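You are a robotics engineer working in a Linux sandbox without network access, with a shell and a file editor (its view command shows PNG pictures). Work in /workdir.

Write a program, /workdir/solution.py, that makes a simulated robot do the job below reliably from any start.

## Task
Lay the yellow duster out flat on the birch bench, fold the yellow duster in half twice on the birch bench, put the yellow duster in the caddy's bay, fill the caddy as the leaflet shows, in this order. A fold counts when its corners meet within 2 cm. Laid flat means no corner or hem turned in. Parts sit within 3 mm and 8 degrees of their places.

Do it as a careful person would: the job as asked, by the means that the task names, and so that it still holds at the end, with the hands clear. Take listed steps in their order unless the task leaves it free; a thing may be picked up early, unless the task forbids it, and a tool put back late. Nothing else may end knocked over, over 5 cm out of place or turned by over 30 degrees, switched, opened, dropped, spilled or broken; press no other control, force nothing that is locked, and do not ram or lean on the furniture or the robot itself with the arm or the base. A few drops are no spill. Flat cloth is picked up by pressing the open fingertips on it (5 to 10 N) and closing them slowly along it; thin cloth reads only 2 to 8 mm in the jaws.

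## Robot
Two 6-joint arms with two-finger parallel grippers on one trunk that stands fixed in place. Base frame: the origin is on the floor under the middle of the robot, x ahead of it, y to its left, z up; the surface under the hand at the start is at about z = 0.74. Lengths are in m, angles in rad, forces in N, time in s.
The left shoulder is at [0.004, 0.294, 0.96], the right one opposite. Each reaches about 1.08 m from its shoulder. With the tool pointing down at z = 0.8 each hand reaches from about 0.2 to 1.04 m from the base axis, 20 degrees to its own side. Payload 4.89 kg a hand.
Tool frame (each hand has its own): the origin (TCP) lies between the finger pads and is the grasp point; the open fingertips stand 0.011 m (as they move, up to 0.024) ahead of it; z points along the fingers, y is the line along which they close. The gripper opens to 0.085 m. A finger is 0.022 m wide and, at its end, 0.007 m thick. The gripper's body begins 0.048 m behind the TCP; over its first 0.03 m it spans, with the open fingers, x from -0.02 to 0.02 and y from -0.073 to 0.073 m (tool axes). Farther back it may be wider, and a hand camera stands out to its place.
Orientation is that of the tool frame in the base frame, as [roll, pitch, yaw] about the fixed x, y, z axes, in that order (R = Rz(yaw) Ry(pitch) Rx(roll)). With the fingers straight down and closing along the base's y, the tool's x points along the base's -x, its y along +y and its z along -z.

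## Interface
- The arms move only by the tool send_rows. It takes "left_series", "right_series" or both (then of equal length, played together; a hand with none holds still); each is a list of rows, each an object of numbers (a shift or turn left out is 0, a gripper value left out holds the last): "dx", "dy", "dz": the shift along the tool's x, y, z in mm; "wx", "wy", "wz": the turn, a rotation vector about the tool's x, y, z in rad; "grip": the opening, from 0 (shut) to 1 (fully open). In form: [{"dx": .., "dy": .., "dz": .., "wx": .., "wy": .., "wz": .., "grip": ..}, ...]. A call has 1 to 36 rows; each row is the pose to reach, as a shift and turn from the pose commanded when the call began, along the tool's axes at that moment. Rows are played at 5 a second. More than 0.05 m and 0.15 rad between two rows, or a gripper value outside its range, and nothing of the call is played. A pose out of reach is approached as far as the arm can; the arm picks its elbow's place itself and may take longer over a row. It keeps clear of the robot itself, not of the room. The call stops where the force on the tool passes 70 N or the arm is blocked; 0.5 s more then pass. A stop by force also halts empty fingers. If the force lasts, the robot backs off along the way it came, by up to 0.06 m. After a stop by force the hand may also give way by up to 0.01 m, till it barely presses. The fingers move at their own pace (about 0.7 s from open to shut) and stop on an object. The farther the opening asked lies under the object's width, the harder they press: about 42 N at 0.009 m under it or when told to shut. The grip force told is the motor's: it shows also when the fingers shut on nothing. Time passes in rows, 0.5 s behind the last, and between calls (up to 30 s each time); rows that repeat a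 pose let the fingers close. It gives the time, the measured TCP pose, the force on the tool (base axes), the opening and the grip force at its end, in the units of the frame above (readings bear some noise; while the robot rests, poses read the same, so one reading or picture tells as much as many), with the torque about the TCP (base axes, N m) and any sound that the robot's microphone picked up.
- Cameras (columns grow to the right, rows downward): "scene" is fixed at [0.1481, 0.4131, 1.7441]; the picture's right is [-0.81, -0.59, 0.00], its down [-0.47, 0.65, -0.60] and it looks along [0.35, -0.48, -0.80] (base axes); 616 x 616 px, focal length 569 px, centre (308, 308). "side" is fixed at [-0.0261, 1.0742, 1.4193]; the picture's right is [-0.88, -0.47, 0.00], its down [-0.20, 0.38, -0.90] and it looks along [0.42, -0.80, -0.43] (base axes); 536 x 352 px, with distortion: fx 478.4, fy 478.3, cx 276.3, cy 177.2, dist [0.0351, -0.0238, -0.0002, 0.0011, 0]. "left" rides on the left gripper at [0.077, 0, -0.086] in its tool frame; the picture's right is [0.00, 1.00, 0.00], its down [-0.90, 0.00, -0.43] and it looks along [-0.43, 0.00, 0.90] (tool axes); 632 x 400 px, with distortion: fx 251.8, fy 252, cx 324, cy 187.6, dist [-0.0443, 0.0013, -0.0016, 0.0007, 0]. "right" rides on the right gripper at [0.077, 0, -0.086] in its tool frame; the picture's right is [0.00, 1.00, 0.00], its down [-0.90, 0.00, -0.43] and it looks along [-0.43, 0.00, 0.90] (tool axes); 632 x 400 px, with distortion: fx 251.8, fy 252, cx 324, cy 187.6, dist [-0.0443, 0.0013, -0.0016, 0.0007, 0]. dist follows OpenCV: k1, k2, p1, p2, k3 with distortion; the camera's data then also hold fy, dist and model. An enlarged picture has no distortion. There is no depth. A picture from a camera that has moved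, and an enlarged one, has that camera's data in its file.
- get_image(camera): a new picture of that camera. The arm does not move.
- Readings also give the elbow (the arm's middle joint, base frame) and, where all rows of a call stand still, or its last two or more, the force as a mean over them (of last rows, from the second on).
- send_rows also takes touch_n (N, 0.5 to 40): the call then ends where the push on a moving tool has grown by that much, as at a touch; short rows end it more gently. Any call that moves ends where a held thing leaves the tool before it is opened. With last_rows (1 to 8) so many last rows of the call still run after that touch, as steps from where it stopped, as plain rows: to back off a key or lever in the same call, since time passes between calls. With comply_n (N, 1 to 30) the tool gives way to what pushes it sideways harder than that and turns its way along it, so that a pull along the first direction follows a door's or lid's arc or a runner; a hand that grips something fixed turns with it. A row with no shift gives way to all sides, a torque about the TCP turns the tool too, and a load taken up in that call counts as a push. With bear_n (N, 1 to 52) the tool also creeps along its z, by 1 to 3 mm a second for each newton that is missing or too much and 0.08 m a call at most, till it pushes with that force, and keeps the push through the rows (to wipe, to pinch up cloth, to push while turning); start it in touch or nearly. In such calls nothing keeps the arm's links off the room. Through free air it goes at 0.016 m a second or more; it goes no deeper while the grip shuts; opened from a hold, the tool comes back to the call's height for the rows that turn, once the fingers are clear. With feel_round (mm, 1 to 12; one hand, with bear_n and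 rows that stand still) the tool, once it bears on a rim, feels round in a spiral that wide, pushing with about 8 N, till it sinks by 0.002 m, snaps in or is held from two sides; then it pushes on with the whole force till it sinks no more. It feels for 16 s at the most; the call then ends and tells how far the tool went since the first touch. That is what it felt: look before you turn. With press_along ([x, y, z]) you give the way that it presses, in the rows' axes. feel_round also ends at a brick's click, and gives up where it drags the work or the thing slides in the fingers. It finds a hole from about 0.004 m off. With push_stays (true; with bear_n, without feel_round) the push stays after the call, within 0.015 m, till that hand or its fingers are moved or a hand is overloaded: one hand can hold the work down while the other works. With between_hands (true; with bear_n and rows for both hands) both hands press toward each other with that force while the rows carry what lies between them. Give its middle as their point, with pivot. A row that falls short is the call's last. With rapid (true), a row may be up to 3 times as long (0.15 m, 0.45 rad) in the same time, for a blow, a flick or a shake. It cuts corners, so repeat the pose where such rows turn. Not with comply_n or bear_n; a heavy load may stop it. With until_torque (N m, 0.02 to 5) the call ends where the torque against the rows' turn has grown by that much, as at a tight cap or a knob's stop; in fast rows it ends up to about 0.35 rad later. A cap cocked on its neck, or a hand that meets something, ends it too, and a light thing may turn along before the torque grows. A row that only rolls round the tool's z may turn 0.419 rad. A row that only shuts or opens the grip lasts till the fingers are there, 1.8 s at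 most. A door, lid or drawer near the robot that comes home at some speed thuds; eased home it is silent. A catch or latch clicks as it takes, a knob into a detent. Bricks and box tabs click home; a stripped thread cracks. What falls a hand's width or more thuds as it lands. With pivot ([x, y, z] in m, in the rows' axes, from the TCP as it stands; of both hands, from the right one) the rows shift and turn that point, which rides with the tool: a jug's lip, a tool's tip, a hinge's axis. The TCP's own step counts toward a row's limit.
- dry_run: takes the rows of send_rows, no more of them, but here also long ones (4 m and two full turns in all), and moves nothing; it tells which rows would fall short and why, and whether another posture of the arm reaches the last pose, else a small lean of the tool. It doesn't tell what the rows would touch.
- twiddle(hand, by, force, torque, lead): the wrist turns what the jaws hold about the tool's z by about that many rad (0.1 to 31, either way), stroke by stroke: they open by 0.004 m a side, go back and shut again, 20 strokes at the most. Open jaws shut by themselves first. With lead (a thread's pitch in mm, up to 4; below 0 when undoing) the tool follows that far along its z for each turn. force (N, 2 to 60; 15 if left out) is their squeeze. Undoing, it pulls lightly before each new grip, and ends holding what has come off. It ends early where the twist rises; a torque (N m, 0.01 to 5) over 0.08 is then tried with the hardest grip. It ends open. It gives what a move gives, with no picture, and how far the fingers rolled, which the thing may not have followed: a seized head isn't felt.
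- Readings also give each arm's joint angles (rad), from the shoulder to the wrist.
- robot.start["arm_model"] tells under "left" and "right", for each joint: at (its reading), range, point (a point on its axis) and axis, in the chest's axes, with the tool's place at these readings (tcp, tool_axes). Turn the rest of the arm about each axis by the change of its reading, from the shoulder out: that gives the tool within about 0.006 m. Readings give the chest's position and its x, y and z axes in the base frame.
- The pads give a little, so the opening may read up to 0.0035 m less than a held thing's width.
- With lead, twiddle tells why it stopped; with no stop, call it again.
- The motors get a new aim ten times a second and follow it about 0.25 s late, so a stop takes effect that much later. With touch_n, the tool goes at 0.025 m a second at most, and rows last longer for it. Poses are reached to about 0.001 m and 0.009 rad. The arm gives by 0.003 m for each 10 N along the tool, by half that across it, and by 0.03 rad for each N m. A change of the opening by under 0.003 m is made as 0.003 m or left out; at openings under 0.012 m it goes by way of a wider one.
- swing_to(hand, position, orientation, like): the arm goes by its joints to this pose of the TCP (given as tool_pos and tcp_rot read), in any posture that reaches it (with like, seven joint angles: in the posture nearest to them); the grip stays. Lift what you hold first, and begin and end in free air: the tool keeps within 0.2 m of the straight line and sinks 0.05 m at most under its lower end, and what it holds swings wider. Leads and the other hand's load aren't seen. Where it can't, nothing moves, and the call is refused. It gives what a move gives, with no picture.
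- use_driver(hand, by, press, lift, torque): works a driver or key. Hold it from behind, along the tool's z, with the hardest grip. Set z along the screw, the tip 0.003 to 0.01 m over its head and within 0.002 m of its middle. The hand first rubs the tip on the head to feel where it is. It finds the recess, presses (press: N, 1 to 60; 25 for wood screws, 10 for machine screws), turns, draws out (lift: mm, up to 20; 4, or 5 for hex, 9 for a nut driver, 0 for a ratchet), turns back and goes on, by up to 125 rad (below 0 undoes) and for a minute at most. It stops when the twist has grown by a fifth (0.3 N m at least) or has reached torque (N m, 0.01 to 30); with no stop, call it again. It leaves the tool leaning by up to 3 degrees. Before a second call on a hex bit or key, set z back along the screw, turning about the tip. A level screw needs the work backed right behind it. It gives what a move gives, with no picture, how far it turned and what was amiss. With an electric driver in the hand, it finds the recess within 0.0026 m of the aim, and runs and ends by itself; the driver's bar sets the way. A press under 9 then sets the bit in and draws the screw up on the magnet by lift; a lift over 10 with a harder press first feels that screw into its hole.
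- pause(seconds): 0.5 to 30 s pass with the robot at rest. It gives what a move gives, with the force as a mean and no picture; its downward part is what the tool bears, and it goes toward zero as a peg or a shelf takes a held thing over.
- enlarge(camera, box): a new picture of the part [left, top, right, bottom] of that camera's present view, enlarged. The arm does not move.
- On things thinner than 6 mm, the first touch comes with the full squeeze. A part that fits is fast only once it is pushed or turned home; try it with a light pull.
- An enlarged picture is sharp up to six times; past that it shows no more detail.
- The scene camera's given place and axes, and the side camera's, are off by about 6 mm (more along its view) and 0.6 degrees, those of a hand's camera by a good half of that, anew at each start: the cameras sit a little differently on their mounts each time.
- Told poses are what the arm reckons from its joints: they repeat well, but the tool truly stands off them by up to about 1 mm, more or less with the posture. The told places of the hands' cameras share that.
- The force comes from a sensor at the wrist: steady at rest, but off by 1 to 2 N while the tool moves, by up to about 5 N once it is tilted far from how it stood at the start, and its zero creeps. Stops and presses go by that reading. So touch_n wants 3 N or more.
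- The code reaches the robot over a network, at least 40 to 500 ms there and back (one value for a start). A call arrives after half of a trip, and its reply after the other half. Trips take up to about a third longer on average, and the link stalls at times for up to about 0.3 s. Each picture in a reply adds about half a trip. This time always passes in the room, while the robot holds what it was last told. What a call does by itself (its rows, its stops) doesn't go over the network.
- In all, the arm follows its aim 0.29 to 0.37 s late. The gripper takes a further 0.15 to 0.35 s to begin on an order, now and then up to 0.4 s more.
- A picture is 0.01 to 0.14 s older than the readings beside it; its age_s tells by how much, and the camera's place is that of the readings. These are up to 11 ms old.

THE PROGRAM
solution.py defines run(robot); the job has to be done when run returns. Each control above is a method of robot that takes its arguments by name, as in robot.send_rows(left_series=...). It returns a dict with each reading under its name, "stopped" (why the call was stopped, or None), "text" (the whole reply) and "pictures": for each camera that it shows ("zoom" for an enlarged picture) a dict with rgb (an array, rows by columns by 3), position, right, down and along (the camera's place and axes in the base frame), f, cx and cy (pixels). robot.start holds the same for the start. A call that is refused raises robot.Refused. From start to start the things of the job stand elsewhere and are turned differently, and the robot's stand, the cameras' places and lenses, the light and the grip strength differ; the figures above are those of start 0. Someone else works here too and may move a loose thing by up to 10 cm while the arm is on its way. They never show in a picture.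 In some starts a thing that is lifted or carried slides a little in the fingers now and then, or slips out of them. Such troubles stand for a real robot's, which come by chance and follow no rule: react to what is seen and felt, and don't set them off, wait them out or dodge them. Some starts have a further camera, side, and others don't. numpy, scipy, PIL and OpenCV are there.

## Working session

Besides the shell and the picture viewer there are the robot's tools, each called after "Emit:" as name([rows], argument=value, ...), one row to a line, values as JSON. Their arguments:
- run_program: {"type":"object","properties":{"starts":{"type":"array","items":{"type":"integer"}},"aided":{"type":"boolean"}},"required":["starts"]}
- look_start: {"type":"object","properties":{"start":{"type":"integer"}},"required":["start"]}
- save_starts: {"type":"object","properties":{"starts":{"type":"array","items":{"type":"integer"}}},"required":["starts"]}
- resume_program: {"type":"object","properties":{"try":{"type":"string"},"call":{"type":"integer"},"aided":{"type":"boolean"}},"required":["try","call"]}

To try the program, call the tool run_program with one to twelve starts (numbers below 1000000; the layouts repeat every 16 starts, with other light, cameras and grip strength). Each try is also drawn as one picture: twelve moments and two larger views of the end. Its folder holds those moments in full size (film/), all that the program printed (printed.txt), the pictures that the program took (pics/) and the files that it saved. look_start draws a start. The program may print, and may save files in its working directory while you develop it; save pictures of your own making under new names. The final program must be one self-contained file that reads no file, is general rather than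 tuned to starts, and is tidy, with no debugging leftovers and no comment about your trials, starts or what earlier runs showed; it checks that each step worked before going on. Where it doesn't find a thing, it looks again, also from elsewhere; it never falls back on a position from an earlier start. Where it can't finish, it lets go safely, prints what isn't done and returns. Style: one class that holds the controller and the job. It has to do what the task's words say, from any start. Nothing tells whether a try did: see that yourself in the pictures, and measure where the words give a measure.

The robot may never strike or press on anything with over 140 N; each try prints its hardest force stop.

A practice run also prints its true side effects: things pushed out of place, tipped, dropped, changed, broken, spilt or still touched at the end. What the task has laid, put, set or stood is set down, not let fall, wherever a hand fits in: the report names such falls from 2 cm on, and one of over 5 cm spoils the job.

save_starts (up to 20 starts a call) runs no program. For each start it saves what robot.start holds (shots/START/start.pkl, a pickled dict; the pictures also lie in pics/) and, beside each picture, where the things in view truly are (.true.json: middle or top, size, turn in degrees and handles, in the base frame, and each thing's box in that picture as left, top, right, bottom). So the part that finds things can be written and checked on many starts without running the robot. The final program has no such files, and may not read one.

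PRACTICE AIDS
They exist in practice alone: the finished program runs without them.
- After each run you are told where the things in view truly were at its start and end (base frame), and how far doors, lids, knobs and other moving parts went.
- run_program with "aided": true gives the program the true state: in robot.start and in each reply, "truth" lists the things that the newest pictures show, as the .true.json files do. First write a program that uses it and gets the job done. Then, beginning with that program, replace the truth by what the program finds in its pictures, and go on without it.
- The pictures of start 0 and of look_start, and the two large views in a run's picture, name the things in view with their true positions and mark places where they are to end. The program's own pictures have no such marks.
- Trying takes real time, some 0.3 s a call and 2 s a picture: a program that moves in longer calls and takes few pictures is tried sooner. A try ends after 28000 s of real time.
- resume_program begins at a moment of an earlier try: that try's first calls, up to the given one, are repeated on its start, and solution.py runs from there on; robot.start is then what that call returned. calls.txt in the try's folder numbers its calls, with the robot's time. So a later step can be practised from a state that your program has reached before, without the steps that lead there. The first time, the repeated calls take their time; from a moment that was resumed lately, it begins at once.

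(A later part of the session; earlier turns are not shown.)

```bash
cd /workdir/dev; cat src/60_cloth.py
```

```text
    # ------------------------------------------------------------ carrying cloth

    @staticmethod
    def hands_at(plan, stations):
        """The poses of a plan's hands at stations.

        A station is the place between their fingertips, the heading and length of their line, and their lean backward.
        """
        return {hand: np.array([tip_pose((*((x, y) + side * gap / 2 * way(line)), z), line + plan.twists[hand],
                                         -side * plan.splays[hand] * way(line) - tilt * way(plan.drag), 0)
                                for x, y, z, line, gap, tilt in stations])
                for hand, side in zip(HANDS, (1, -1)) if hand in plan.pinches}

    @staticmethod
    def laying(plan, gap):
        """The stations of a plan's course, each given by how far it is before and above the end, and by its lean."""
        return [(*(plan.end[:2] - back * way(plan.drag)), plan.end[2] + up, plan.line, gap, tilt) for back, up, tilt in plan.course]

    def pinch_choices(self, hand, holds, grip):
        """Places, poses and costs of the ways in which a hand can pinch at one of these holds (place, yaw, cost)."""
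        choices = [(at_height(place, BAY_FLOOR if self.in_bay(place) else BENCH), yaw + turn, cost + abs(lean), lean)
                   for place, yaw, cost in holds for turn in (0, np.pi) for lean in (0, -0.25, 0.25, -0.45, 0.45, -0.6, 0.6, -0.75, 0.75)]
        poses = self.unwound(hand, [tip_pose(place + at_height(0.006 * np.sign(lean) * way(yaw), grip.height + 0.011 * abs(np.sin(lean))),
                                             yaw, lean * way(yaw), grip.opening * (grip.force > 0)) for place, yaw, _, lean in choices])
        clear = np.minimum(self.clearance(hand, poses, grip.opening), self.clearance(hand, raised(poses, 0.06), grip.opening)) > 0.004
        return (np.array([choice[0] for choice in choices])[clear], poses[clear],
                np.array([choice[2] for choice in choices])[clear])

    def two_hand_plans(self, holds, ends, grip=SPREADING):
        """Ways for the two hands to take cloth by two holds to one of the ends, with their costs.

        An end is the place between the hands, the heading of the drag, that from the first hold to the second, some courses
        and a cost. While their fingers close, the hands draw nearer so as not to tug at each other's cloth.
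        """
        for order in ((0, 1), (1, 0)):
            places, poses, costs = zip(*(self.pinch_choices(hand, holds[number], grip) for hand, number in zip(HANDS, order)))
            if not all(map(len, poses)):
                continue
            between = self.apart(*poses, grip.opening, crosswise=True)
            for end, drag, line, courses, cost in ends:
                line = line + np.pi * order[1]
                turn = wrap(line - heading(places[0][0] - places[1][0]))
                if abs(turn) > 2.1 or np.sin(line) < -0.4:
                    continue
                left, right = (np.where(np.abs(poses[k][:, 3] + turn - self.pan(hand, end)) < 2.8, costs[k], np.inf)
                               for k, hand in enumerate(HANDS))
                total = left[:, None] + right + 0.2 * abs(turn) + np.where(between > 0.008, -8 * np.minimum(between, 0.04), np.inf)
                for i, j in zip(*np.unravel_index(np.argsort(total, axis=None)[:8], total.shape)):
                    pinches, pair = {"left": poses[0][i], "right": poses[1][j]}, np.array([places[0][i], places[1][j]])
                    closing = at_height(across(way([pose[3] for pose in pinches.values()])), 0)
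                    nearer = np.clip(length(pair[0] - pair[1]) / 2 - 0.04, 0, grip.opening / 2)
                    shifts = at_height(grip.tow, 0) + nearer * closing * np.sum(closing * unit(pair[::-1] - pair), 1, keepdims=True)
                    span = np.subtract(*(pair + shifts))
                    yield SimpleNamespace(pinches=pinches, grip=grip, shifts=dict(zip(HANDS, shifts)), middle=(pair + shifts).mean(0),
                                          first=heading(span), line=heading(span) + wrap(line - heading(span)), gap=length(span),
                                          end=end, drag=drag, courses=courses, cost=cost + total[i, j])

    def one_hand_plans(self, holds, ends, grip=SPREADING):
        """Ways for the left hand to take cloth by a hold to one of the ends, whose heading here is the cloth's turn."""
        for place, pose, cost in zip(*self.pinch_choices("left", holds, grip)):
            for end, drag, turn, courses, more in ends:
                if abs(pose[3] + wrap(turn) - self.pan("left", end)) < 2.8:
                    yield SimpleNamespace(pinches={"left": pose}, grip=grip, shifts={"left": np.zeros(3)}, middle=place, first=0,
                                          line=wrap(turn), gap=0, end=end, drag=drag, courses=courses,
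                                          cost=cost + more + 0.2 * abs(wrap(turn)) + 0.1 * abs(pose[3]))

    def best_plan(self, plans):
        """The cheapest of these plans for which there is a clear way, or None."""
        return next((plan for plan in sorted(plans, key=lambda plan: plan.cost)[:60] if plan.cost < np.inf and self.plan_way(plan)), None)

    @staticmethod
    def spreading(plan):
        """How the hands shift while their fingers open on the cloth: if these open along their line, the inner ones draw it taut."""
        sides = (1, -1) if len(plan.pinches) == 2 else (0,)
        return {hand: (plan.grip.opening / 2 + 0.008) * abs(np.sin(plan.twists[hand])) * at_height(side * way(plan.line), np.sin(plan.splays[hand]))
                for hand, side in zip(plan.pinches, sides)}

    def room_to_lay(self, plan, gap):
        """Whether the hands have room to lay the cloth with this gap between them, and to let it go."""
        ways = self.hands_at(plan, self.laying(plan, gap))
        opened = {hand: raised(ways[hand][-1], 1, shift - 0.005 * UP) for hand, shift in self.spreading(plan).items()}
        return self.leeway(ways, 0.02).min() > 0.006 and (plan.grip.folding or self.leeway(opened, plan.grip.opening + 0.01).min() > 0.004)

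    def plan_way(self, plan):
        """Complete a plan with a course, and the hands' way from the pinches to that; tells whether one is clear."""
        plan.twists = {hand: pose[3] - plan.first for hand, pose in plan.pinches.items()}
        for plan.course in plan.courses:
            lay = self.laying(plan, plan.gap)
            lifted = np.array([*plan.middle[:2], min(lay[0][2], BENCH + 0.2), plan.first, plan.gap, 0])
            over = np.linspace(lifted, lay[0], 2 + int(abs(plan.line - plan.first) / 0.35))
            free = {hand: [] for hand in plan.pinches}
            for splay in (0, 0.25, 0.5, 0.7) if plan.gap else (0,):
                plan.splays = dict.fromkeys(HANDS, splay)
                for hand, poses in self.hands_at(plan, lay).items():
                    free[hand] += [splay] * int(self.clearance(hand, poses, 0.02).min() > 0.006)
            for splays in sorted(itertools.product(*free.values()), key=sum):
                plan.splays = dict(zip(free, splays))
                for stops in (over, over[1:]) if self.room_to_lay(plan, plan.gap) else ():
                    ways = {hand: np.vstack([raised(plan.pinches[hand], 1, plan.shifts[hand] + 0.03 * UP), poses])
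                            for hand, poses in self.hands_at(plan, [*stops, *lay[1:]]).items()}
                    rows = self.rows_through(ways, 0.24, {hand: poses[0] for hand, poses in ways.items()})
                    if self.leeway(rows, 0.012).min() > 0.004 and self.within_reach(plan, ways):
                        plan.lift = {hand: poses[:1 + len(stops)] for hand, poses in ways.items()}
                        return True
        return False

    def within_reach(self, plan, ways):
        """Whether the robot, too, finds that the hands can get to a plan's pinches and go these ways from there."""
        try:
            legs = self.legs_to({hand: raised(pose, 0.05) for hand, pose in plan.pinches.items()}, plan.grip.opening)
        except RuntimeError:
            return False
        rows = {hand: np.vstack([*(leg[hand] for leg in legs), plan.pinches[hand], ways[hand]]) for hand in ways}
        text = self.robot.dry_run(**self.series(rows))["text"]
        if "fall short" in text: self.log('DRY', text[:200])
        return "fall short" not in text

    def lead(self, goals, speed, **options):
        if stopped := self.move(goals, speed, **options):
            raise RuntimeError(f"the arms were stopped: {stopped}")

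    def stroke(self, shifts, openings, force, wait=3):
        """Press the fingertips on the cloth, and shift the hands while the fingers go from one opening to another."""
        progress = np.array([0] * wait + [*np.linspace(0, 1, max(round(np.ptp(openings) / 0.005) + 1, 9)), 1, 1])
        rows = {hand: [raised(self.aim[hand], share, shift) for share in [0, *progress[:-1]]]
                for hand, shift in shifts.items()}
        return self.play(rows, np.interp(progress, (0, 1), openings), **({"bear_n": force} if force else {}))

    def holding(self, hands):
        return [hand for hand in hands if self.width(hand) > 0.0005]

    def pinch(self, plan):
        """Press the open fingertips on the cloth, close them along it and lift it a little; tells whether all hands hold some.

        A pinch that stays wide has caught a bridge of cloth, which is apt to slip; it is made anew.
        """
        hands, grip = list(plan.pinches), plan.grip
        self.travel({hand: raised(pose, 0.05) for hand, pose in plan.pinches.items()}, grip.opening)
        for slide, more in ((0, 0), (0.004, 2), (-0.003, -1))[:1 if grip.folding else 3]:
            self.lead({hand: raised(plan.pinches[hand], -slide, unit(plan.shifts[hand])) for hand in hands}, 0.08)
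            self.stroke({hand: plan.shifts[hand] for hand in hands}, (grip.opening, 0), grip.force + more, 6 if grip.force else 1)
            low, first = dict(self.aim), [self.width(hand) for hand in hands]
            self.lead({hand: [raised(low[hand], 0.012), *[raised(low[hand], 0.025)] * 2] for hand in hands}, 0.03)
            self.log('pinched', first, [self.width(hand) for hand in hands], None, hands)
            hands = [hand for hand in hands if not 0.0012 < self.width(hand) < (0.016 if slide < 0 or grip.folding else 0.0065)]
            if not hands:
                return True
            last = slide < 0 or grip.folding
            hands = list(plan.pinches) if last else hands
            self.lead({hand: raised(self.aim[hand], -0.023) for hand in hands}, 0.06)
            self.let_go({hand: -plan.shifts[hand] for hand in hands}, grip, 0.07 if last else 0.01)
        return False

    def let_go(self, shifts, grip, rise=0.07):
        """Spread the pinched cloth flat under the fingertips, and lift the hands off it."""
        self.stroke(shifts, (0, grip.opening + 0.01), min(grip.force, 6))
        self.lead({hand: raised(self.aim[hand], rise) for hand in shifts}, 0.1)

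    def tips(self, hand):
        return self.aim[hand][:3] + tip_reach(self.opening[hand]) * axes_of(self.aim[hand])[:, 2]

    def stretch(self, plan):
        """Draw the hanging cloth taut between the hands."""
        gaps = [gap for gap in np.arange(plan.gap, min(plan.gap + 0.25, 1.3 * DUSTER), 0.01) if self.room_to_lay(plan, gap)]
        if len(gaps) > 1:
            self.move(self.hands_at(plan, self.laying(plan, max(gaps))[:1]), 0.012, touch_n=3)
            self.log('stretch', plan.gap, max(gaps), length(self.tips("left") - self.tips("right")), self.force('left'), self.force('right'))
            plan.gap = max(length(self.tips("left") - self.tips("right")) - 0.006, plan.gap)
            self.move(self.hands_at(plan, self.laying(plan, plan.gap)[:1]), 0.05)

    def carry(self, plan):
        """Pinch the cloth, lift it, lay it down and let it go; tells whether the hands got hold of it."""
        hands = list(plan.pinches)
        self.note(pinches=plan.pinches, **getattr(plan, 'notes', {}))
        self.log('plan', 'cost', plan.cost, 'splay', plan.splays, 'first', plan.first, 'line', plan.line, 'drag', plan.drag, plan.end, 'course', plan.courses.index(plan.course), plan.course[-1][2], 'F' if plan.grip.folding else 'E' if len(hands) == 2 else 'r')
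        if not self.pinch(plan):
            return False
        self.peek('pinch')
        self.lead(plan.lift, 0.14)
        if len(self.holding(hands)) == 2 and not plan.grip.folding:
            self.stretch(plan)
        self.log('hang', [self.width(hand) for hand in hands])
        self.peek('hang')
        stations = self.laying(plan, plan.gap)[1:]
        self.lead(self.hands_at(plan, stations if self.holding(hands) == hands else stations[-2:]), 0.12)
        self.duster, self.spine = plan.end[:2] - 0.4 * min(plan.course[0][1], DUSTER) * way(plan.drag), plan.drag
        self.peek('laid')
        if plan.grip.folding:
            self.set_grip(hands, [0.016] * 3)
            self.lead({hand: raised(self.aim[hand], -0.05, axes_of(self.aim[hand])[:, 2]) for hand in hands}, 0.06)
        else:
            self.let_go(self.spreading(plan), plan.grip)
        return True

    def leave_cloth(self):
        """After a mishap, lay what the hands hold on the free part of the bench, and lift them clear."""
        self.aim = {hand: self.measured(hand) for hand in HANDS}
        hands = [hand for hand in HANDS if self.opening[hand] == 0]
        if hands:
            middle = np.mean([self.tips(hand) for hand in hands], 0)
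            end = np.array([self.corner[0] + 0.28, self.lane(0.3, DUSTER), BENCH + 0.02])
            stops = [middle + (0.03, 0, 0.04), at_height(middle + (0.06, 0, 0), BENCH + 0.3), end + (-0.15, 0, 0.28), end]
            starts = dict(self.aim)
            for stop in stops:
                self.move({hand: raised(starts[hand], 1, stop - middle) for hand in hands}, 0.12, **({"touch_n": 8} if stop is end else {}))
            self.set_grip(hands, [0.03] * 3)
            self.duster = end[:2] - (0.08, 0)
        self.move({hand: raised(self.aim[hand], np.clip(BENCH + 0.15 - self.aim[hand][2], 0, 1)) for hand in HANDS}, 0.1)

    # ------------------------------------------------------------ the duster

    def see_duster(self):
        """Find the duster, look at it from four sides and trace it; the caddy is sighted on the way."""
        for near in (self.duster, *(self.corner + offset for offset in ((0.22, 0.9), (0.22, 0.45), (0.45, 0.9)))):
            self.face("left", at_height(near, BENCH), 0.46)
            grid = plan_grid(near - 0.32, near + 0.32, 0.002)
            cells = grid[largest_patch(ndimage.binary_closing(duster_cover(self.look("left"), grid, BENCH) > 0.4, iterations=2))]
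            if len(cells) > 1500:
                break
        else:
            raise RuntimeError("the duster isn't to be seen")
        self.sight_caddy(self.look("left", box_round(on_caddy(self.caddy, DOT_PLACES.mean(0)), (0.15, 0.15, 0))))
        low, high = cells.min(0) - 0.015, cells.max(0) + 0.015
        self.duster = (low + high) / 2
        floor = BAY_FLOOR if self.in_bay(self.duster) else BENCH
        half = (high - low) / 2
        views = self.look_round("left", at_height(self.duster, floor + 0.01), (*half, 0.01), np.clip(2.7 * half.max(), 0.3, 0.43),
                                0.27 * way(np.radians([0, 90, 180, 270])))
        return trace_duster(views, plan_grid(low - 0.01, high + 0.01, 0.001), floor)

    def in_bay(self, places):
        offsets = turned(places - on_caddy(self.caddy, BAY_MIDDLE)[:2], -self.caddy[2])
        return np.all(np.abs(offsets) < np.add(BAY_HALF, 0.003))

    def lane(self, depth, width):
        """The y of the freest strip of bench of this size along its front edge, rather near the right arm."""
        places = self.corner[1] + np.arange(0.72, 1.12, 0.005)
        strips = places[:, None, None] * (0, 1) + plan_grid((0, -width / 2), (depth + 0.01, width / 2 + 0.001), width / 20).reshape(-1, 2)
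        points = at_height(strips + (self.corner[0], 0), BENCH + 0.003)
        gaps = np.min([self.room_gap(points), box_gap(points, at_height(self.caddy, BENCH), self.caddy[2], [*CADDY_HALF, 1])], (0, 2))
        return places[np.argmin(25 * np.maximum(0.045 - gaps, 0) + places)]

    def over_edge(self, hang, width, tilt=0.0, height=0.006):
        """Ends for cloth of this size: it is hung before the bench and drawn up over the edge, which turns its hem out.

        Each is the hands' last place, their courses, the farthest from the edge first, and a cost.
        """
        ends = []
        for short, aside in itertools.product((0, 0.025, 0.05, 0.08), (0, 0.02)):
            depth = hang + 0.025 - short
            end = (self.corner[0] + depth, self.lane(depth + 0.015, width) + aside, BENCH + height)
            courses = [[(depth - 0.06, hang + 0.01, lean), (depth + clear, hang + 0.01, lean), (depth + clear, 0.055, lean),
                        (depth - 0.05, 0.045, max(lean / 2, tilt)), (0.04, 0.022, tilt), (0, 0, tilt)]
                       for clear, lean in ((0.045, 0.4), (0.04, 0.7), (0.025, 0.5), (0.02, 0.2))]
            ends.append((np.array(end), courses, 15 * short + 10 * aside))
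        return ends

    @staticmethod
    def holds_at(duster, point, sense, deeper):
        """Ways to pinch the cloth along its outline, just after a point of that (sense 1) or just before it (-1)."""
        holds = []
        for skip, cost in ((0.01, 0), (0.03, 0.8), (0.05, 1.1)):
            first, last = np.take(duster.outline, sorted(point + sense * round(run / STRIDE) for run in (skip, skip + PINCH)), 0, mode="wrap")
            inward = across(unit(last - first))
            holds += [((first + last) / 2 + (0.012 + deeper + 0.02 * abs(turn)) * inward, heading(inward) + turn, cost + 2 * abs(turn))
                      for turn in (0, -0.4, 0.4)]
        return holds

    def spread(self, duster, deeper):
        """Take the duster by the ends of its best hem and lay it down anew; else pull it to where both hands reach it."""
        for score, first, last in find_hems(duster)[:14]:
            hang = np.hypot(DUSTER - 0.012, 0.7 * max(DUSTER - length(duster.outline[last] - duster.outline[first]), 0))
            holds = self.holds_at(duster, first, 1, deeper), self.holds_at(duster, last, -1, deeper)
            ends = [(end, 0, np.pi / 2, *rest) for end, *rest in self.over_edge(hang, DUSTER + 0.02)]
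            plan = self.best_plan(self.two_hand_plans(holds, ends))
            self.log('hem', round(score, 3), duster.outline[[first, last]].round(3).tolist(), plan and plan.cost)
            if plan:
                plan.notes = dict(hem=[(duster.outline[first],), (duster.outline[last],)])
                return self.carry(plan)
        angles, inward = corner_angles(duster.outline)
        end = np.array([self.corner[0] + 0.27, self.lane(0.27, 0.2), BENCH + 0.006])
        for point in np.argsort(angles + 30 * duster.thickness)[::4]:
            holds = self.holds_at(duster, point, 1, deeper) + self.holds_at(duster, point, -1, deeper)
            plan = self.best_plan(self.one_hand_plans(holds, [(end, 0, np.pi - inward[point], [[(0.18, 0.3, 0), (0.04, 0.022, 0), (0, 0, 0)]], 0)]))
            if plan:
                return self.carry(plan)
        raise RuntimeError("the duster lies where no hand can take it")

    def tug(self, first, second, inward, reach):
        """Press the fingertips on the cloth next to two places, and draw each away from the other."""
        along = unit(second - first)
        holds = [[(place + inward + side * (0.01 + PINCH / 2) * along, heading(across(along)), 0)] for place, side in ((first, 1), (second, -1))]
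        plans = [plan for plan in self.two_hand_plans(holds, [(first, 0, heading(along), None, 0)]) if plan.cost < np.inf]
        if plans:
            plan = min(plans, key=lambda plan: plan.cost)
            self.travel({hand: raised(pose, 0.03) for hand, pose in plan.pinches.items()}, PINCH)
            self.lead(plan.pinches, 0.08)
            self.stroke({hand: -reach * unit(shift) for hand, shift in plan.shifts.items()}, (PINCH, PINCH), 6, 5)
            self.lead({hand: raised(self.aim[hand], 0.04) for hand in HANDS}, 0.1)
        self.log('tug', reach, len(plans))

    def smooth(self, duster):
        """Press the corners of the open duster flat, and draw its near and its far hem taut."""
        for first, second in duster.corners[np.argsort(duster.corners[:, 0])].reshape(2, 2, 2):
            self.tug(first, second, 0.012 * unit(2 * duster.corners.mean(0) - first - second), 0.016)

    def square(self, duster):
        """Draw the open duster out along its shorter diagonal, for the corners of a rhombus wouldn't meet."""
        first, second = duster.tips[int(duster.skew > 0)::2]
        self.tug(first + 0.008 * unit(second - first), second + 0.008 * unit(first - second), 0, abs(duster.skew) / 4 + 0.001)

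    @staticmethod
    def fold_holds(first, second, deeper=0.0):
        """The holds at the two ends of a fold's line."""
        return [[(place + (0.017 + deeper) * unit(other - place), heading(other - place), 0)]
                for place, other in ((first, second), (second, first))]

    def fold_plan(self, corners, deeper, folds):
        middles = (corners + np.roll(corners, 1, 0)) / 2
        lines = sorted([middles[::2], middles[1::2]], key=lambda line: length(line[1] - line[0]))[:2 - folds]
        along = unit(np.subtract(*lines[0]))
        if folds:
            grip = Grip(self.V.get('op', 60) / 1000, self.V.get('tow', 30) / 1000 * np.sign(along @ way(self.spine)) * along, self.V.get('ff', 7), folding=True)
            ends = self.over_edge(DUSTER / 2 + 0.01, DUSTER / 2 + 0.02, self.V.get('tilt', 0.15), 0.01)
        else:
            grip, ends = Grip(folding=True), self.over_edge(DUSTER / 2 + 0.01, DUSTER + 0.02, 0.6, 0.012)
        ends = [(end, 0, line, *rest) for end, *rest in ends[:4] for line in (np.pi / 2, -np.pi / 2)]
        plan = self.best_plan(itertools.chain(*(self.two_hand_plans(self.fold_holds(*line, deeper + 0.003 * folds), ends, grip) for line in lines)))
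        if not plan:
            raise RuntimeError("the hands have no room to fold the duster")
        return plan

    def fold(self, duster, deeper, folds):
        """Halve the duster, which has so many folds: pinch it at the ends of the new fold, lift it and lay it down.

        Two layers are towed toward their fold meanwhile, for the lower one follows the fingers only while it slides.
        The second fold is left standing up a little, so that it can be taken by its faces.
        """
        return self.carry(self.fold_plan(duster.corners, deeper, folds))

    def stow(self, duster, deeper):
        """Take the folded duster by its last fold, draw it over the bay's rim and lay it in the bay."""
        k = np.argmax((duster.corners + np.roll(duster.corners, -1, 0)) @ way(self.spine))
        first, second, third, fourth = np.roll(duster.corners, -k, 0)
        outward, depth = unit(first + second - third - fourth), length(first + second - third - fourth) / 2
        hang, bay = DUSTER / 2 - 0.022, on_caddy(self.caddy, BAY_MIDDLE)[:2]
        inset = np.clip(depth - hang + 0.003, 0.004, 0.02)
        ends = [(at_height(bay + (hang - DUSTER / 4 - up / 2) * way(drag), BAY_FLOOR + 0.012 + up), drag, drag + np.pi / 2,
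                 [[(0.19, hang + 0.03 - up, 0), (0.12, hang - 0.01 - up, 0), (0.06, 0.06 - up, tilt), (0.02, 0.02 - up / 2, tilt), (0, 0, tilt)]], -3 * tilt)
                for drag in self.caddy[2] + np.arange(4) * np.pi / 2 for tilt, up in ((0.6, 0.004), (0.45, 0.01), (0.3, 0.014))]
        holds = self.fold_holds(first - inset * outward, second - inset * outward, 0.005 + deeper)
        self.log('stow depth', depth, 'inset', inset)
        plan = self.best_plan(self.two_hand_plans(holds, ends, Grip(2 * inset + 0.024, force=0, height=0.009, folding=True)))
        if not plan:
            raise RuntimeError("the hands have no room to put the duster in the bay")
        return self.carry(plan)

    def shows(self, duster, steps):
        """Whether the duster looks as it should after so many of its steps: laid flat, folded, folded again, put in the bay."""
        if not steps:
            return True
        shares, short, long, gap = LOOKS[steps - 1]
        pairs = zip((duster.share, duster.sides[0], duster.sides[1]), (shares, short, long))
        return (all(low < np.min(values) and np.max(values) < high for values, (low, high) in pairs) and duster.gap < gap
                and all(self.in_bay(corner) == (steps == 4) for corner in duster.tips))

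    def do_duster(self):
        """Lay the duster flat, fold it twice and put it in the bay, anew where a step turns out badly; tells how many steps are done."""
        steps = strokes = misses = 0
        for it in range(40):
            try:
                self.tag = 'it%d' % it
                duster = self.see_duster()
                steps = next(number for number in (steps + 1, steps, 0) if self.shows(duster, number))
                if self.shape_log(duster, steps) or steps == 4:
                    break
                if steps < 2 and not strokes and duster.share > 0.925 and duster.gap < 0.018:
                    self.smooth(duster)
                    steps, strokes = 0, 1
                elif steps == 1 and strokes < 3 and abs(duster.skew) > 0.005:
                    self.square(duster)
                    steps, strokes = 0, strokes + 1
                else:
                    deeper, strokes = 0.006 * (misses % 3), 0
                    held = self.stow(duster, deeper) if steps == 3 else self.fold(duster, deeper, steps - 1) if steps else self.spread(duster, deeper)
                    misses = 0 if held else misses + 1
            except RuntimeError as trouble:
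                self.log('TROUBLE', trouble)
                self.leave_cloth()
                misses += 1
        return steps
```

```bash
cd /workdir/dev; cat src/50_ctl.py src/55_room.py
```

```text
class CaddyJob:
    """Controls the two arms and does the job with them."""

    def __init__(self, robot):
        self.robot = robot
        self.reading = dict(robot.start)
        chest = np.array(self.reading["chest axes"]).T
        self.shoulder = {hand: self.reading["chest position"] + chest @ robot.start["arm_model"][hand]["point"][0]
                         for hand in HANDS}
        self.aim = {hand: self.measured(hand) for hand in HANDS}
        self.aim_known = dict.fromkeys(HANDS, True)
        self.opening = dict.fromkeys(HANDS, OPEN)
        self.mount = {hand: np.zeros(6) for hand in HANDS}
        self.wood = dict.fromkeys(HANDS)
        self.corner = None          # the bench's near right corner
        self.caddy = None           # x, y and yaw
        self.board = None           # x, y and yaw
        self.duster = None          # x and y of its middle
        self.spine = 0.0            # the heading from its middle to its last fold
        self.blocks = {}            # hulls round the things that stay where they are
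        self.parts = [SimpleNamespace(paint=paint, kind=kind, socket=socket, foot=None, axis=UP, seated=False, tried=[])
                      for paint, kind, socket in PARTS]
        self.load = None            # the part in the right hand, with its foot and axis in the tool frame

    # ------------------------------------------------------------ moving

    def measured(self, hand):
        axes = Rotation.from_euler("xyz", self.reading[hand + "_tcp_rot"]).as_matrix()
        return self.unwound(hand, pose_from(self.reading[hand + "_tool_pos"], axes))

    def force(self, hand):
        return np.array(self.reading[hand + "_contact_force"])

    def width(self, hand):
        return self.reading[hand + "_grip_width"]

    def off_by(self, goals):
        return max(length(self.measured(hand)[:3] - goal[:3]) for hand, goal in goals.items())

    def pan(self, hand, wrist):
        """The heading of the arm when its wrist is over this place."""
        out = wrist[..., :2] - self.shoulder[hand][:2]
        return heading(out) + np.sign(self.shoulder[hand][1]) * np.arcsin(np.minimum(0.134 / length(out), 1))

    def unwound(self, hand, poses):
        """The same poses, with yaw counted from the middle of the wrist's range."""
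        poses = np.array(poses, float)
        pan = self.pan(hand, poses[..., :3] - 0.242 * axes_of(poses)[..., 2])
        poses[..., 3] = pan + wrap(poses[..., 3] - pan)
        return poses

    def series(self, rows):
        """Each hand's poses as the robot takes them: as steps from its present aim."""
        series = {}
        for hand, poses in rows.items():
            axes = axes_of(self.aim[hand])
            steps = np.hstack([(poses[:, :3] - self.aim[hand][:3]) @ axes * 1000, Rotation.from_matrix(axes.T @ axes_of(poses)).as_rotvec()])
            series[hand + "_series"] = [dict(zip(("dx", "dy", "dz", "wx", "wy", "wz"), step)) for step in steps.tolist()]
        return series

    def play(self, rows, grips=None, **options):
        """Send each hand through its poses, one a row; tells why the robot stopped early, if it did.

        Cloth that leaves the fingers is no reason to stop.
        """
        first, count = 0, len(next(iter(rows.values())))
        while first < count:
            batch = {hand: np.array(poses)[first:first + 36] for hand, poses in rows.items()}
            series = self.series(batch)
            for hand, poses in batch.items():
                self.aim[hand] = poses[-1]
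                for row, opening in zip(series[hand + "_series"], [] if grips is None else grips[first:]):
                    row["grip"] = float(np.clip(opening / OPEN, 0, 1))
                    self.opening[hand] = opening
            reply = self.robot.send_rows(**series, **options)
            self.reading.update(reply)
            short = re.search(r"hand out of reach.*", reply["text"])
            for hand in rows:
                cut_short = reply["stopped"] or short or "bear_n" in options
                if cut_short or not self.aim_known[hand]:
                    self.aim[hand] = self.measured(hand)
                    self.aim_known[hand] = not cut_short and length(self.force(hand)) < 3
            slip = re.search(r"row (\d+).*left the tool", reply["stopped"] or "")
            if reply["stopped"] and (self.load or not slip):
                return reply["stopped"]
            if short and self.off_by({hand: poses[-1] for hand, poses in batch.items()}) > 0.015:
                return short[0]
            misses = np.sum([length(poses - self.aim[hand]) for hand, poses in batch.items()], 0)
            first += 1 + np.argmin(misses[:int(slip[1])]) if slip else 36
        return None

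    def rows_through(self, goals, speed, starts=None):
        """Rows that lead each hand through its waypoints, all in step, easing in and out."""
        ways = {hand: np.vstack([(starts or self.aim)[hand], poses]) for hand, poses in goals.items()}
        for points in ways.values():
            points[:, 3] = np.unwrap(points[:, 3])
        legs = [np.diff(points, axis=0) for points in ways.values()]
        spans = np.max([np.maximum(length(leg[:, :3]) / speed, (np.abs(leg[:, 3]) + length(leg[:, 4:])) / 0.72)
                        for leg in legs], 0) + 1e-6
        knots = np.concatenate([[0], np.cumsum(spans)])
        count = int(np.ceil(knots[-1] * 5))
        pace = np.array([0.5] + [1.0] * (count - 1) + [0.5]) if count > 2 else np.ones(count)
        times = np.cumsum(pace) / pace.sum() * knots[-1]
        return {hand: np.stack([np.interp(times, knots, column) for column in points.T], 1)
                for hand, points in ways.items()}

    def move(self, goals, speed=0.24, grip=None, **options):
        rows = self.rows_through(goals, speed)
        count = len(next(iter(rows.values())))
        return self.play(rows, None if grip is None else [grip] * count, **options)

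    def set_grip(self, hands, openings, **options):
        """Work the fingers through these openings while the hands stand still."""
        return self.play({hand: [self.aim[hand]] * len(openings) for hand in hands}, openings, **options)

    # ------------------------------------------------------------ looking

    def look(self, hand, at=None):
        """A picture from a hand's camera; given points, an enlarged one that just shows them."""
        if at is None:
            picture = self.robot.get_image(camera=hand)["pictures"][hand]
        else:
            whole = self.camera_of(hand)
            pixels = project(whole, at)
            size = np.array(whole.rgb.shape[1::-1])
            low, high = pixels.min(0), pixels.max(0)
            half = size / 2 * np.clip(np.max((high - low) / size), 1 / 6, 1)
            middle = np.clip((low + high) / 2, half, size - half)
            box = np.round([*(middle - half), *(middle + half)]).astype(int).tolist()
            picture = self.robot.enlarge(camera=hand, box=box)["pictures"]["zoom"]
        view = mounted(view_from(picture), self.mount[hand])
        view.wood, view.clear = self.wood[hand], clear_of_fingers(view, self.measured(hand), self.width(hand))
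        return view

    def camera_of(self, hand, pose=None):
        """The hand's camera as it would stand at a pose."""
        view, start = view_from(self.robot.start["pictures"][hand]), self.robot.start
        first = Rotation.from_euler("xyz", start[hand + "_tcp_rot"]).as_matrix()
        pose = self.aim[hand] if pose is None else pose
        change = axes_of(pose) @ first.T
        view.told_eye = pose[:3] + change @ (view.told_eye - start[hand + "_tool_pos"])
        view.told_axes = view.told_axes @ change.T
        return mounted(view, self.mount[hand])

    @staticmethod
    def viewpoint(target, distance, yaw, slant=(0.0, 0.0)):
        """The pose that has the target in the clear part of the picture, seen along a slant from above."""
        axes = axes_of(pose_of(target, yaw, slant))
        axes = axes @ Rotation.from_rotvec([0, 0.2, 0]).as_matrix()
        sight = axes_of(pose_of(target, yaw, slant))[:, 2]
        return pose_from(target - distance * sight - axes @ [0.077, 0, -0.086], axes)

    # ------------------------------------------------------------ keeping clear

    def balls(self, hand, poses, opening):
        """Centres and radii of balls that cover a hand, its load and its arm at each pose, and the reserve of reach."""
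        poses, own = np.atleast_2d(poses), hand_balls(opening)
        if self.load and hand == "right":
            kind = self.load.part.kind
            heights = np.arange(0.6 * kind.radius, kind.height, 0.008)[:, None]
            own = np.vstack([own, np.hstack([self.load.foot + heights * self.load.axis, 0 * heights + kind.radius])])
        centres, radii, within = arm_balls(self.shoulder[hand], poses)
        placed = poses[:, None, :3] + own[:, :3] @ axes_of(poses).transpose(0, 2, 1)
        big = own[:, 3] > 0.015
        folded = (length(np.hstack([placed[:, big], centres[:, -8:]])[:, :, None] - centres[:, None, :8])
                  - np.concatenate([own[big, 3], radii[-8:]])[:, None] - radii[:8])
        return np.hstack([placed, centres]), np.concatenate([own[:, 3], radii]), np.minimum(within, folded.min((1, 2)) - 0.022)

    def room_gap(self, points, but=None):
        """How far points are from the walls, the shelf and the things on the bench, but for one part."""
        x, y, z = np.moveaxis(points - at_height(self.corner, BENCH), -1, 0)
        gaps = [y, BENCH_SIZE[0] - x, np.maximum(SHELF[0] - x, SHELF[1] - z)]
        gaps += [hull_gap(points, hull.equations) for hull in self.blocks.values()]
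        if self.caddy is not None:
            gaps.append(np.maximum(box_gap(points, at_height(self.caddy, BENCH), self.caddy[2], [*CADDY_HALF, CADDY_TOP - BENCH]),
                                   -box_gap(points, on_caddy(self.caddy, BAY_MIDDLE, BENCH), self.caddy[2], [*BAY_HALF, 1])))
        if self.board is not None:
            gaps.append(box_gap(points, at_height(self.board, BENCH), self.board[2], [*BOARD_HALF, BOARD_TOP - BENCH]))
            gaps.append(box_gap(points, on_caddy(self.board, HOLDER[0], BOARD_TOP), self.board[2], HOLDER[1]))
        gaps += [cylinder_gap(points, part.foot, part.axis, part.kind.height, max(part.kind.radius, 0.009))
                 for part in self.parts if part.foot is not None and part is not but]
        return np.min(gaps, 0)

    def gaps(self, hand, poses, opening, but=None):
        """For each pose and each ball of the hand and arm, its gap to the room; below zero where out of reach."""
        centres, radii, within = self.balls(hand, poses, opening)
        gaps = self.room_gap(centres, but)
        gaps = np.where(radii > 0.01, np.minimum(gaps, centres[..., 2] - BENCH), gaps) - radii
        return np.where(within[:, None] > 0, gaps, within[:, None] - 0.1)

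    def clearance(self, hand, poses, opening, but=None):
        return self.gaps(hand, poses, opening, but).min(1)

    def apart(self, left, right, opening, crosswise=False):
        """The gap between the two arms at pairs of poses, or at every left pose with every right one."""
        (a, a_radii, _), (b, b_radii, _) = self.balls("left", left, opening), self.balls("right", right, opening)
        for radii in (a_radii, b_radii):
            radii[-37:] += [0.015] * 34 + [0.004] * 3          # the arms' housings have corners that the balls miss
        in_a, in_b = ((radii > 0.007) | (np.arange(len(radii)) % 7 == 0) for radii in (a_radii, b_radii))
        a, b, both = a[:, in_a], b[:, in_b], a_radii[in_a, None] + b_radii[in_b]

        def gaps(one, other):
            squares = np.sum(one ** 2, -1)[..., None] + np.sum(other ** 2, -1)[..., None, :]
            return (np.sqrt(np.abs(squares - 2 * one @ np.swapaxes(other, -1, -2))) - both).min((-1, -2))

        return np.array([gaps(one, b) for one in a]) if crosswise else gaps(a, b)

    def leeway(self, rows, opening, but=None):
        """For each row, the least gap to the room and between the arms; a hand without rows stands still."""
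        left, right = (rows.get(hand, self.aim[hand]) for hand in HANDS)
        return np.min([self.apart(left, right, opening),
                       *(self.clearance(hand, poses, opening, but) for hand, poses in rows.items())], 0)

    def legs_to(self, goals, opening, margin=0.014):
        """The stops (up, across, down) of the lowest clear way from where the hands are to their goals."""
        ends = {hand: self.unwound(hand, [self.aim[hand], goal]) for hand, goal in goals.items()}
        lowest = min(poses[:, 2].min() for poses in ends.values())
        at_ends = self.leeway(ends, opening) - 0.002
        detours = itertools.product([0, *np.arange(lowest + 0.02, 1.0, 0.02), 1.03, 1.12], (0, -0.08, 0.08, -0.16, 0.2))
        ways = []
        for height, aside in sorted(detours, key=lambda detour: max(detour[0], lowest) + 2 * abs(detour[1])):
            stops = {}
            for hand, (first, last) in ends.items():
                middle = raised((first + last) / 2, aside, np.array([-0.5, np.sign(self.shoulder[hand][1]), 0]))
                stops[hand] = np.array([first, middle, last, last])
                stops[hand][:3, 2] = np.maximum(stops[hand][:3, 2], height)
            rows = self.rows_through(stops, 0.06)
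            run = np.cumsum(np.max([length(np.diff(poses[:, :4], axis=0, prepend=poses[:1, :4]) * (1, 1, 1, 0.05))
                                    for poses in rows.values()], 0))
            needed = np.minimum(margin, np.minimum(at_ends[0] + 0.08 * run, at_ends[1] + 0.08 * (run[-1] - run)))
            gaps = self.leeway(rows, opening)
            ways.append((np.min(gaps - needed), gaps.min(), stops))
            if ways[-1][0] >= 0:
                break
        spare, gap, stops = max(ways, key=lambda tried: tried[0])
        if spare < 0 and gap < min(0.002, *at_ends):
            raise RuntimeError("there is no clear way for the arm")
        return [{hand: poses[leg] for hand, poses in stops.items()} for leg in ([0], [1, 2], [3])]

    def travel(self, goals, grip=None):
        """Bring hands to their goals through free air, by a detour where the straight way isn't clear."""
        rows, starts = {hand: [] for hand in goals}, self.aim
        for leg in self.legs_to(goals, max(map(self.width, goals)) if grip is None else grip):
            for hand, poses in self.rows_through(leg, 0.24, starts).items():
                rows[hand] += [*poses, poses[-1]]
            starts = {hand: poses[-1] for hand, poses in leg.items()}
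        stopped = self.play(rows, None if grip is None else [grip] * len(rows[hand]))
        if not stopped and self.off_by(goals) > 0.004:
            self.log('OFF', self.off_by(goals))
            self.aim.update({hand: self.measured(hand) for hand in goals})
            stopped = self.move(goals, 0.06)
        if stopped or self.off_by(goals) > 0.01:
            raise RuntimeError(f"the arm didn't get to its goal: {stopped or 'out of reach'}")

    def parked(self, hand):
        return pose_of((0.38, 0.36 * np.sign(self.shoulder[hand][1]), 1.04))

    def face(self, hand, target, distance, slant=(0.0, 0.0), yaw=0.0):
        """Bring a hand's camera before a target, as nearly from this side as there is room; the other hand gives way."""
        other = HANDS[hand == "left"]
        if length(self.aim[other][:3] - self.parked(other)[:3]) > 0.02:
            self.travel({other: self.parked(other)})
        shifts = plan_grid((-0.6, -0.6), (0.61, 0.61), 0.1).reshape(-1, 2)
        for shift in shifts[np.argsort(length(shifts))]:
            goal = {hand: self.viewpoint(target, distance, yaw, slant + shift)}
            if self.leeway(goal, OPEN).min() > 0.025:
                return self.travel(goal, None if self.load else OPEN)
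        raise RuntimeError("the camera can't be brought into place")

    def look_round(self, hand, target, half, distance, slants):
        """Enlarged views of a box round the target, along each of these slants."""
        views = []
        for slant in slants:
            self.face(hand, target, distance, np.array(slant))
            views.append(self.look(hand, box_round(target, half)))
        return views

    # ------------------------------------------------------------ the survey

    def survey(self):
        """Look over the bench from high up, and find the things on it and the errors of the hands' cameras."""
        views = {hand: [] for hand in HANDS}
        for x, sides, slant in ((0.46, (0.5, -0.36), 0.0), (0.76, (0.42, -0.2), 0.4)):
            self.move({hand: self.viewpoint(at_height((x, y), BENCH), 0.55, 0, (slant, 0)) for hand, y in zip(HANDS, sides)})
            for hand in HANDS:
                views[hand].append(self.look(hand))
        self.move({"left": self.viewpoint(at_height((0.5, 0.06), BENCH), 0.52, 0), "right": self.parked("right")})
        views["left"].append(self.look("left"))
        for hand in HANDS:
            self.wood[hand] = wood_tone(views[hand])
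            for view in views[hand]:
                view.wood = self.wood[hand]
        views = views["left"] + views["right"]
        self.corner = find_corner(views)
        self.duster = self.corner + (0.22, 0.9)
        hulls = {"leaflet": find_leaflet(views, self.corner), "shirt": find_shirt(views, self.corner)}
        self.blocks = {name: hull for name, hull in hulls.items() if hull}
        self.find_caddy("left")
        for hand in HANDS:
            self.calibrate(hand)

    def find_caddy(self, hand):
        """Search the bench for the caddy, beginning where it was last seen."""
        places = [self.corner + (0.22, y) for y in (0.68, 0.45, 0.9)]
        for near in places if self.caddy is None else [self.caddy[:2], *places]:
            for slant in ((0, 0), (0.2, -0.3)):
                view, = self.look_round(hand, at_height(near, CADDY_TOP), (0.22, 0.24, 0), 0.48, [slant])
                caddy, count = search_caddy(view, near - 0.26, near + 0.26)
                if count > 3.5:
                    return self.put_caddy(caddy)
        raise RuntimeError("the caddy isn't to be seen")

    def put_caddy(self, caddy):
        """Note the caddy's pose, and with it those of the parts in it."""
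        self.caddy = caddy
        for part in self.parts:
            if part.seated:
                part.foot, part.axis = on_caddy(caddy, part.socket, SOCKET_FLOOR), UP

    def sight_caddy(self, view, tolerance=0.0006):
        """The view with the numbers and pixel places of the caddy's dots in it, or None if it shows too few."""
        caddy = self.caddy
        for _ in range(2):
            numbers, pixels = sight_dots(view, caddy)
            if len(numbers) >= 3:
                caddy, _, miss = fit_caddy([(view, numbers, pixels)], caddy)
                if miss < tolerance:
                    self.put_caddy(caddy)
                    return view, numbers, pixels
            middle = on_caddy(self.caddy, DOT_PLACES.mean(0))[:2]
            caddy = search_caddy(view, middle - 0.17, middle + 0.17)[0]
        return None

    def calibrate(self, hand):
        """Find how the hand's camera sits on its mount, from views of the caddy's dots with the hand turned."""
        side = np.sign(self.shoulder[hand][1])
        for _ in range(3):
            sightings = []
            for yaw, slant in ((0, (0, 0)), (1.5, (0.2, -0.2 * side)), (-1.5, (0.2, -0.2 * side))):
                middle = on_caddy(self.caddy, DOT_PLACES.mean(0))
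                self.face(hand, middle, 0.27, np.array(slant), yaw - 0.4 * side)
                sightings.append(self.sight_caddy(self.look(hand, box_round(middle, (0.11, 0.11, 0))), 0.003))
            if all(sightings):
                caddy, mount, miss = fit_caddy(sightings, self.caddy, self.mount[hand])
                self.log('cal', hand, caddy, mount, miss, [len(s[1]) for s in sightings])
                if miss < 0.0005:
                    self.mount[hand] = mount
                    return self.put_caddy(caddy)
            self.find_caddy(hand)
        raise RuntimeError("the caddy can't be measured")
```

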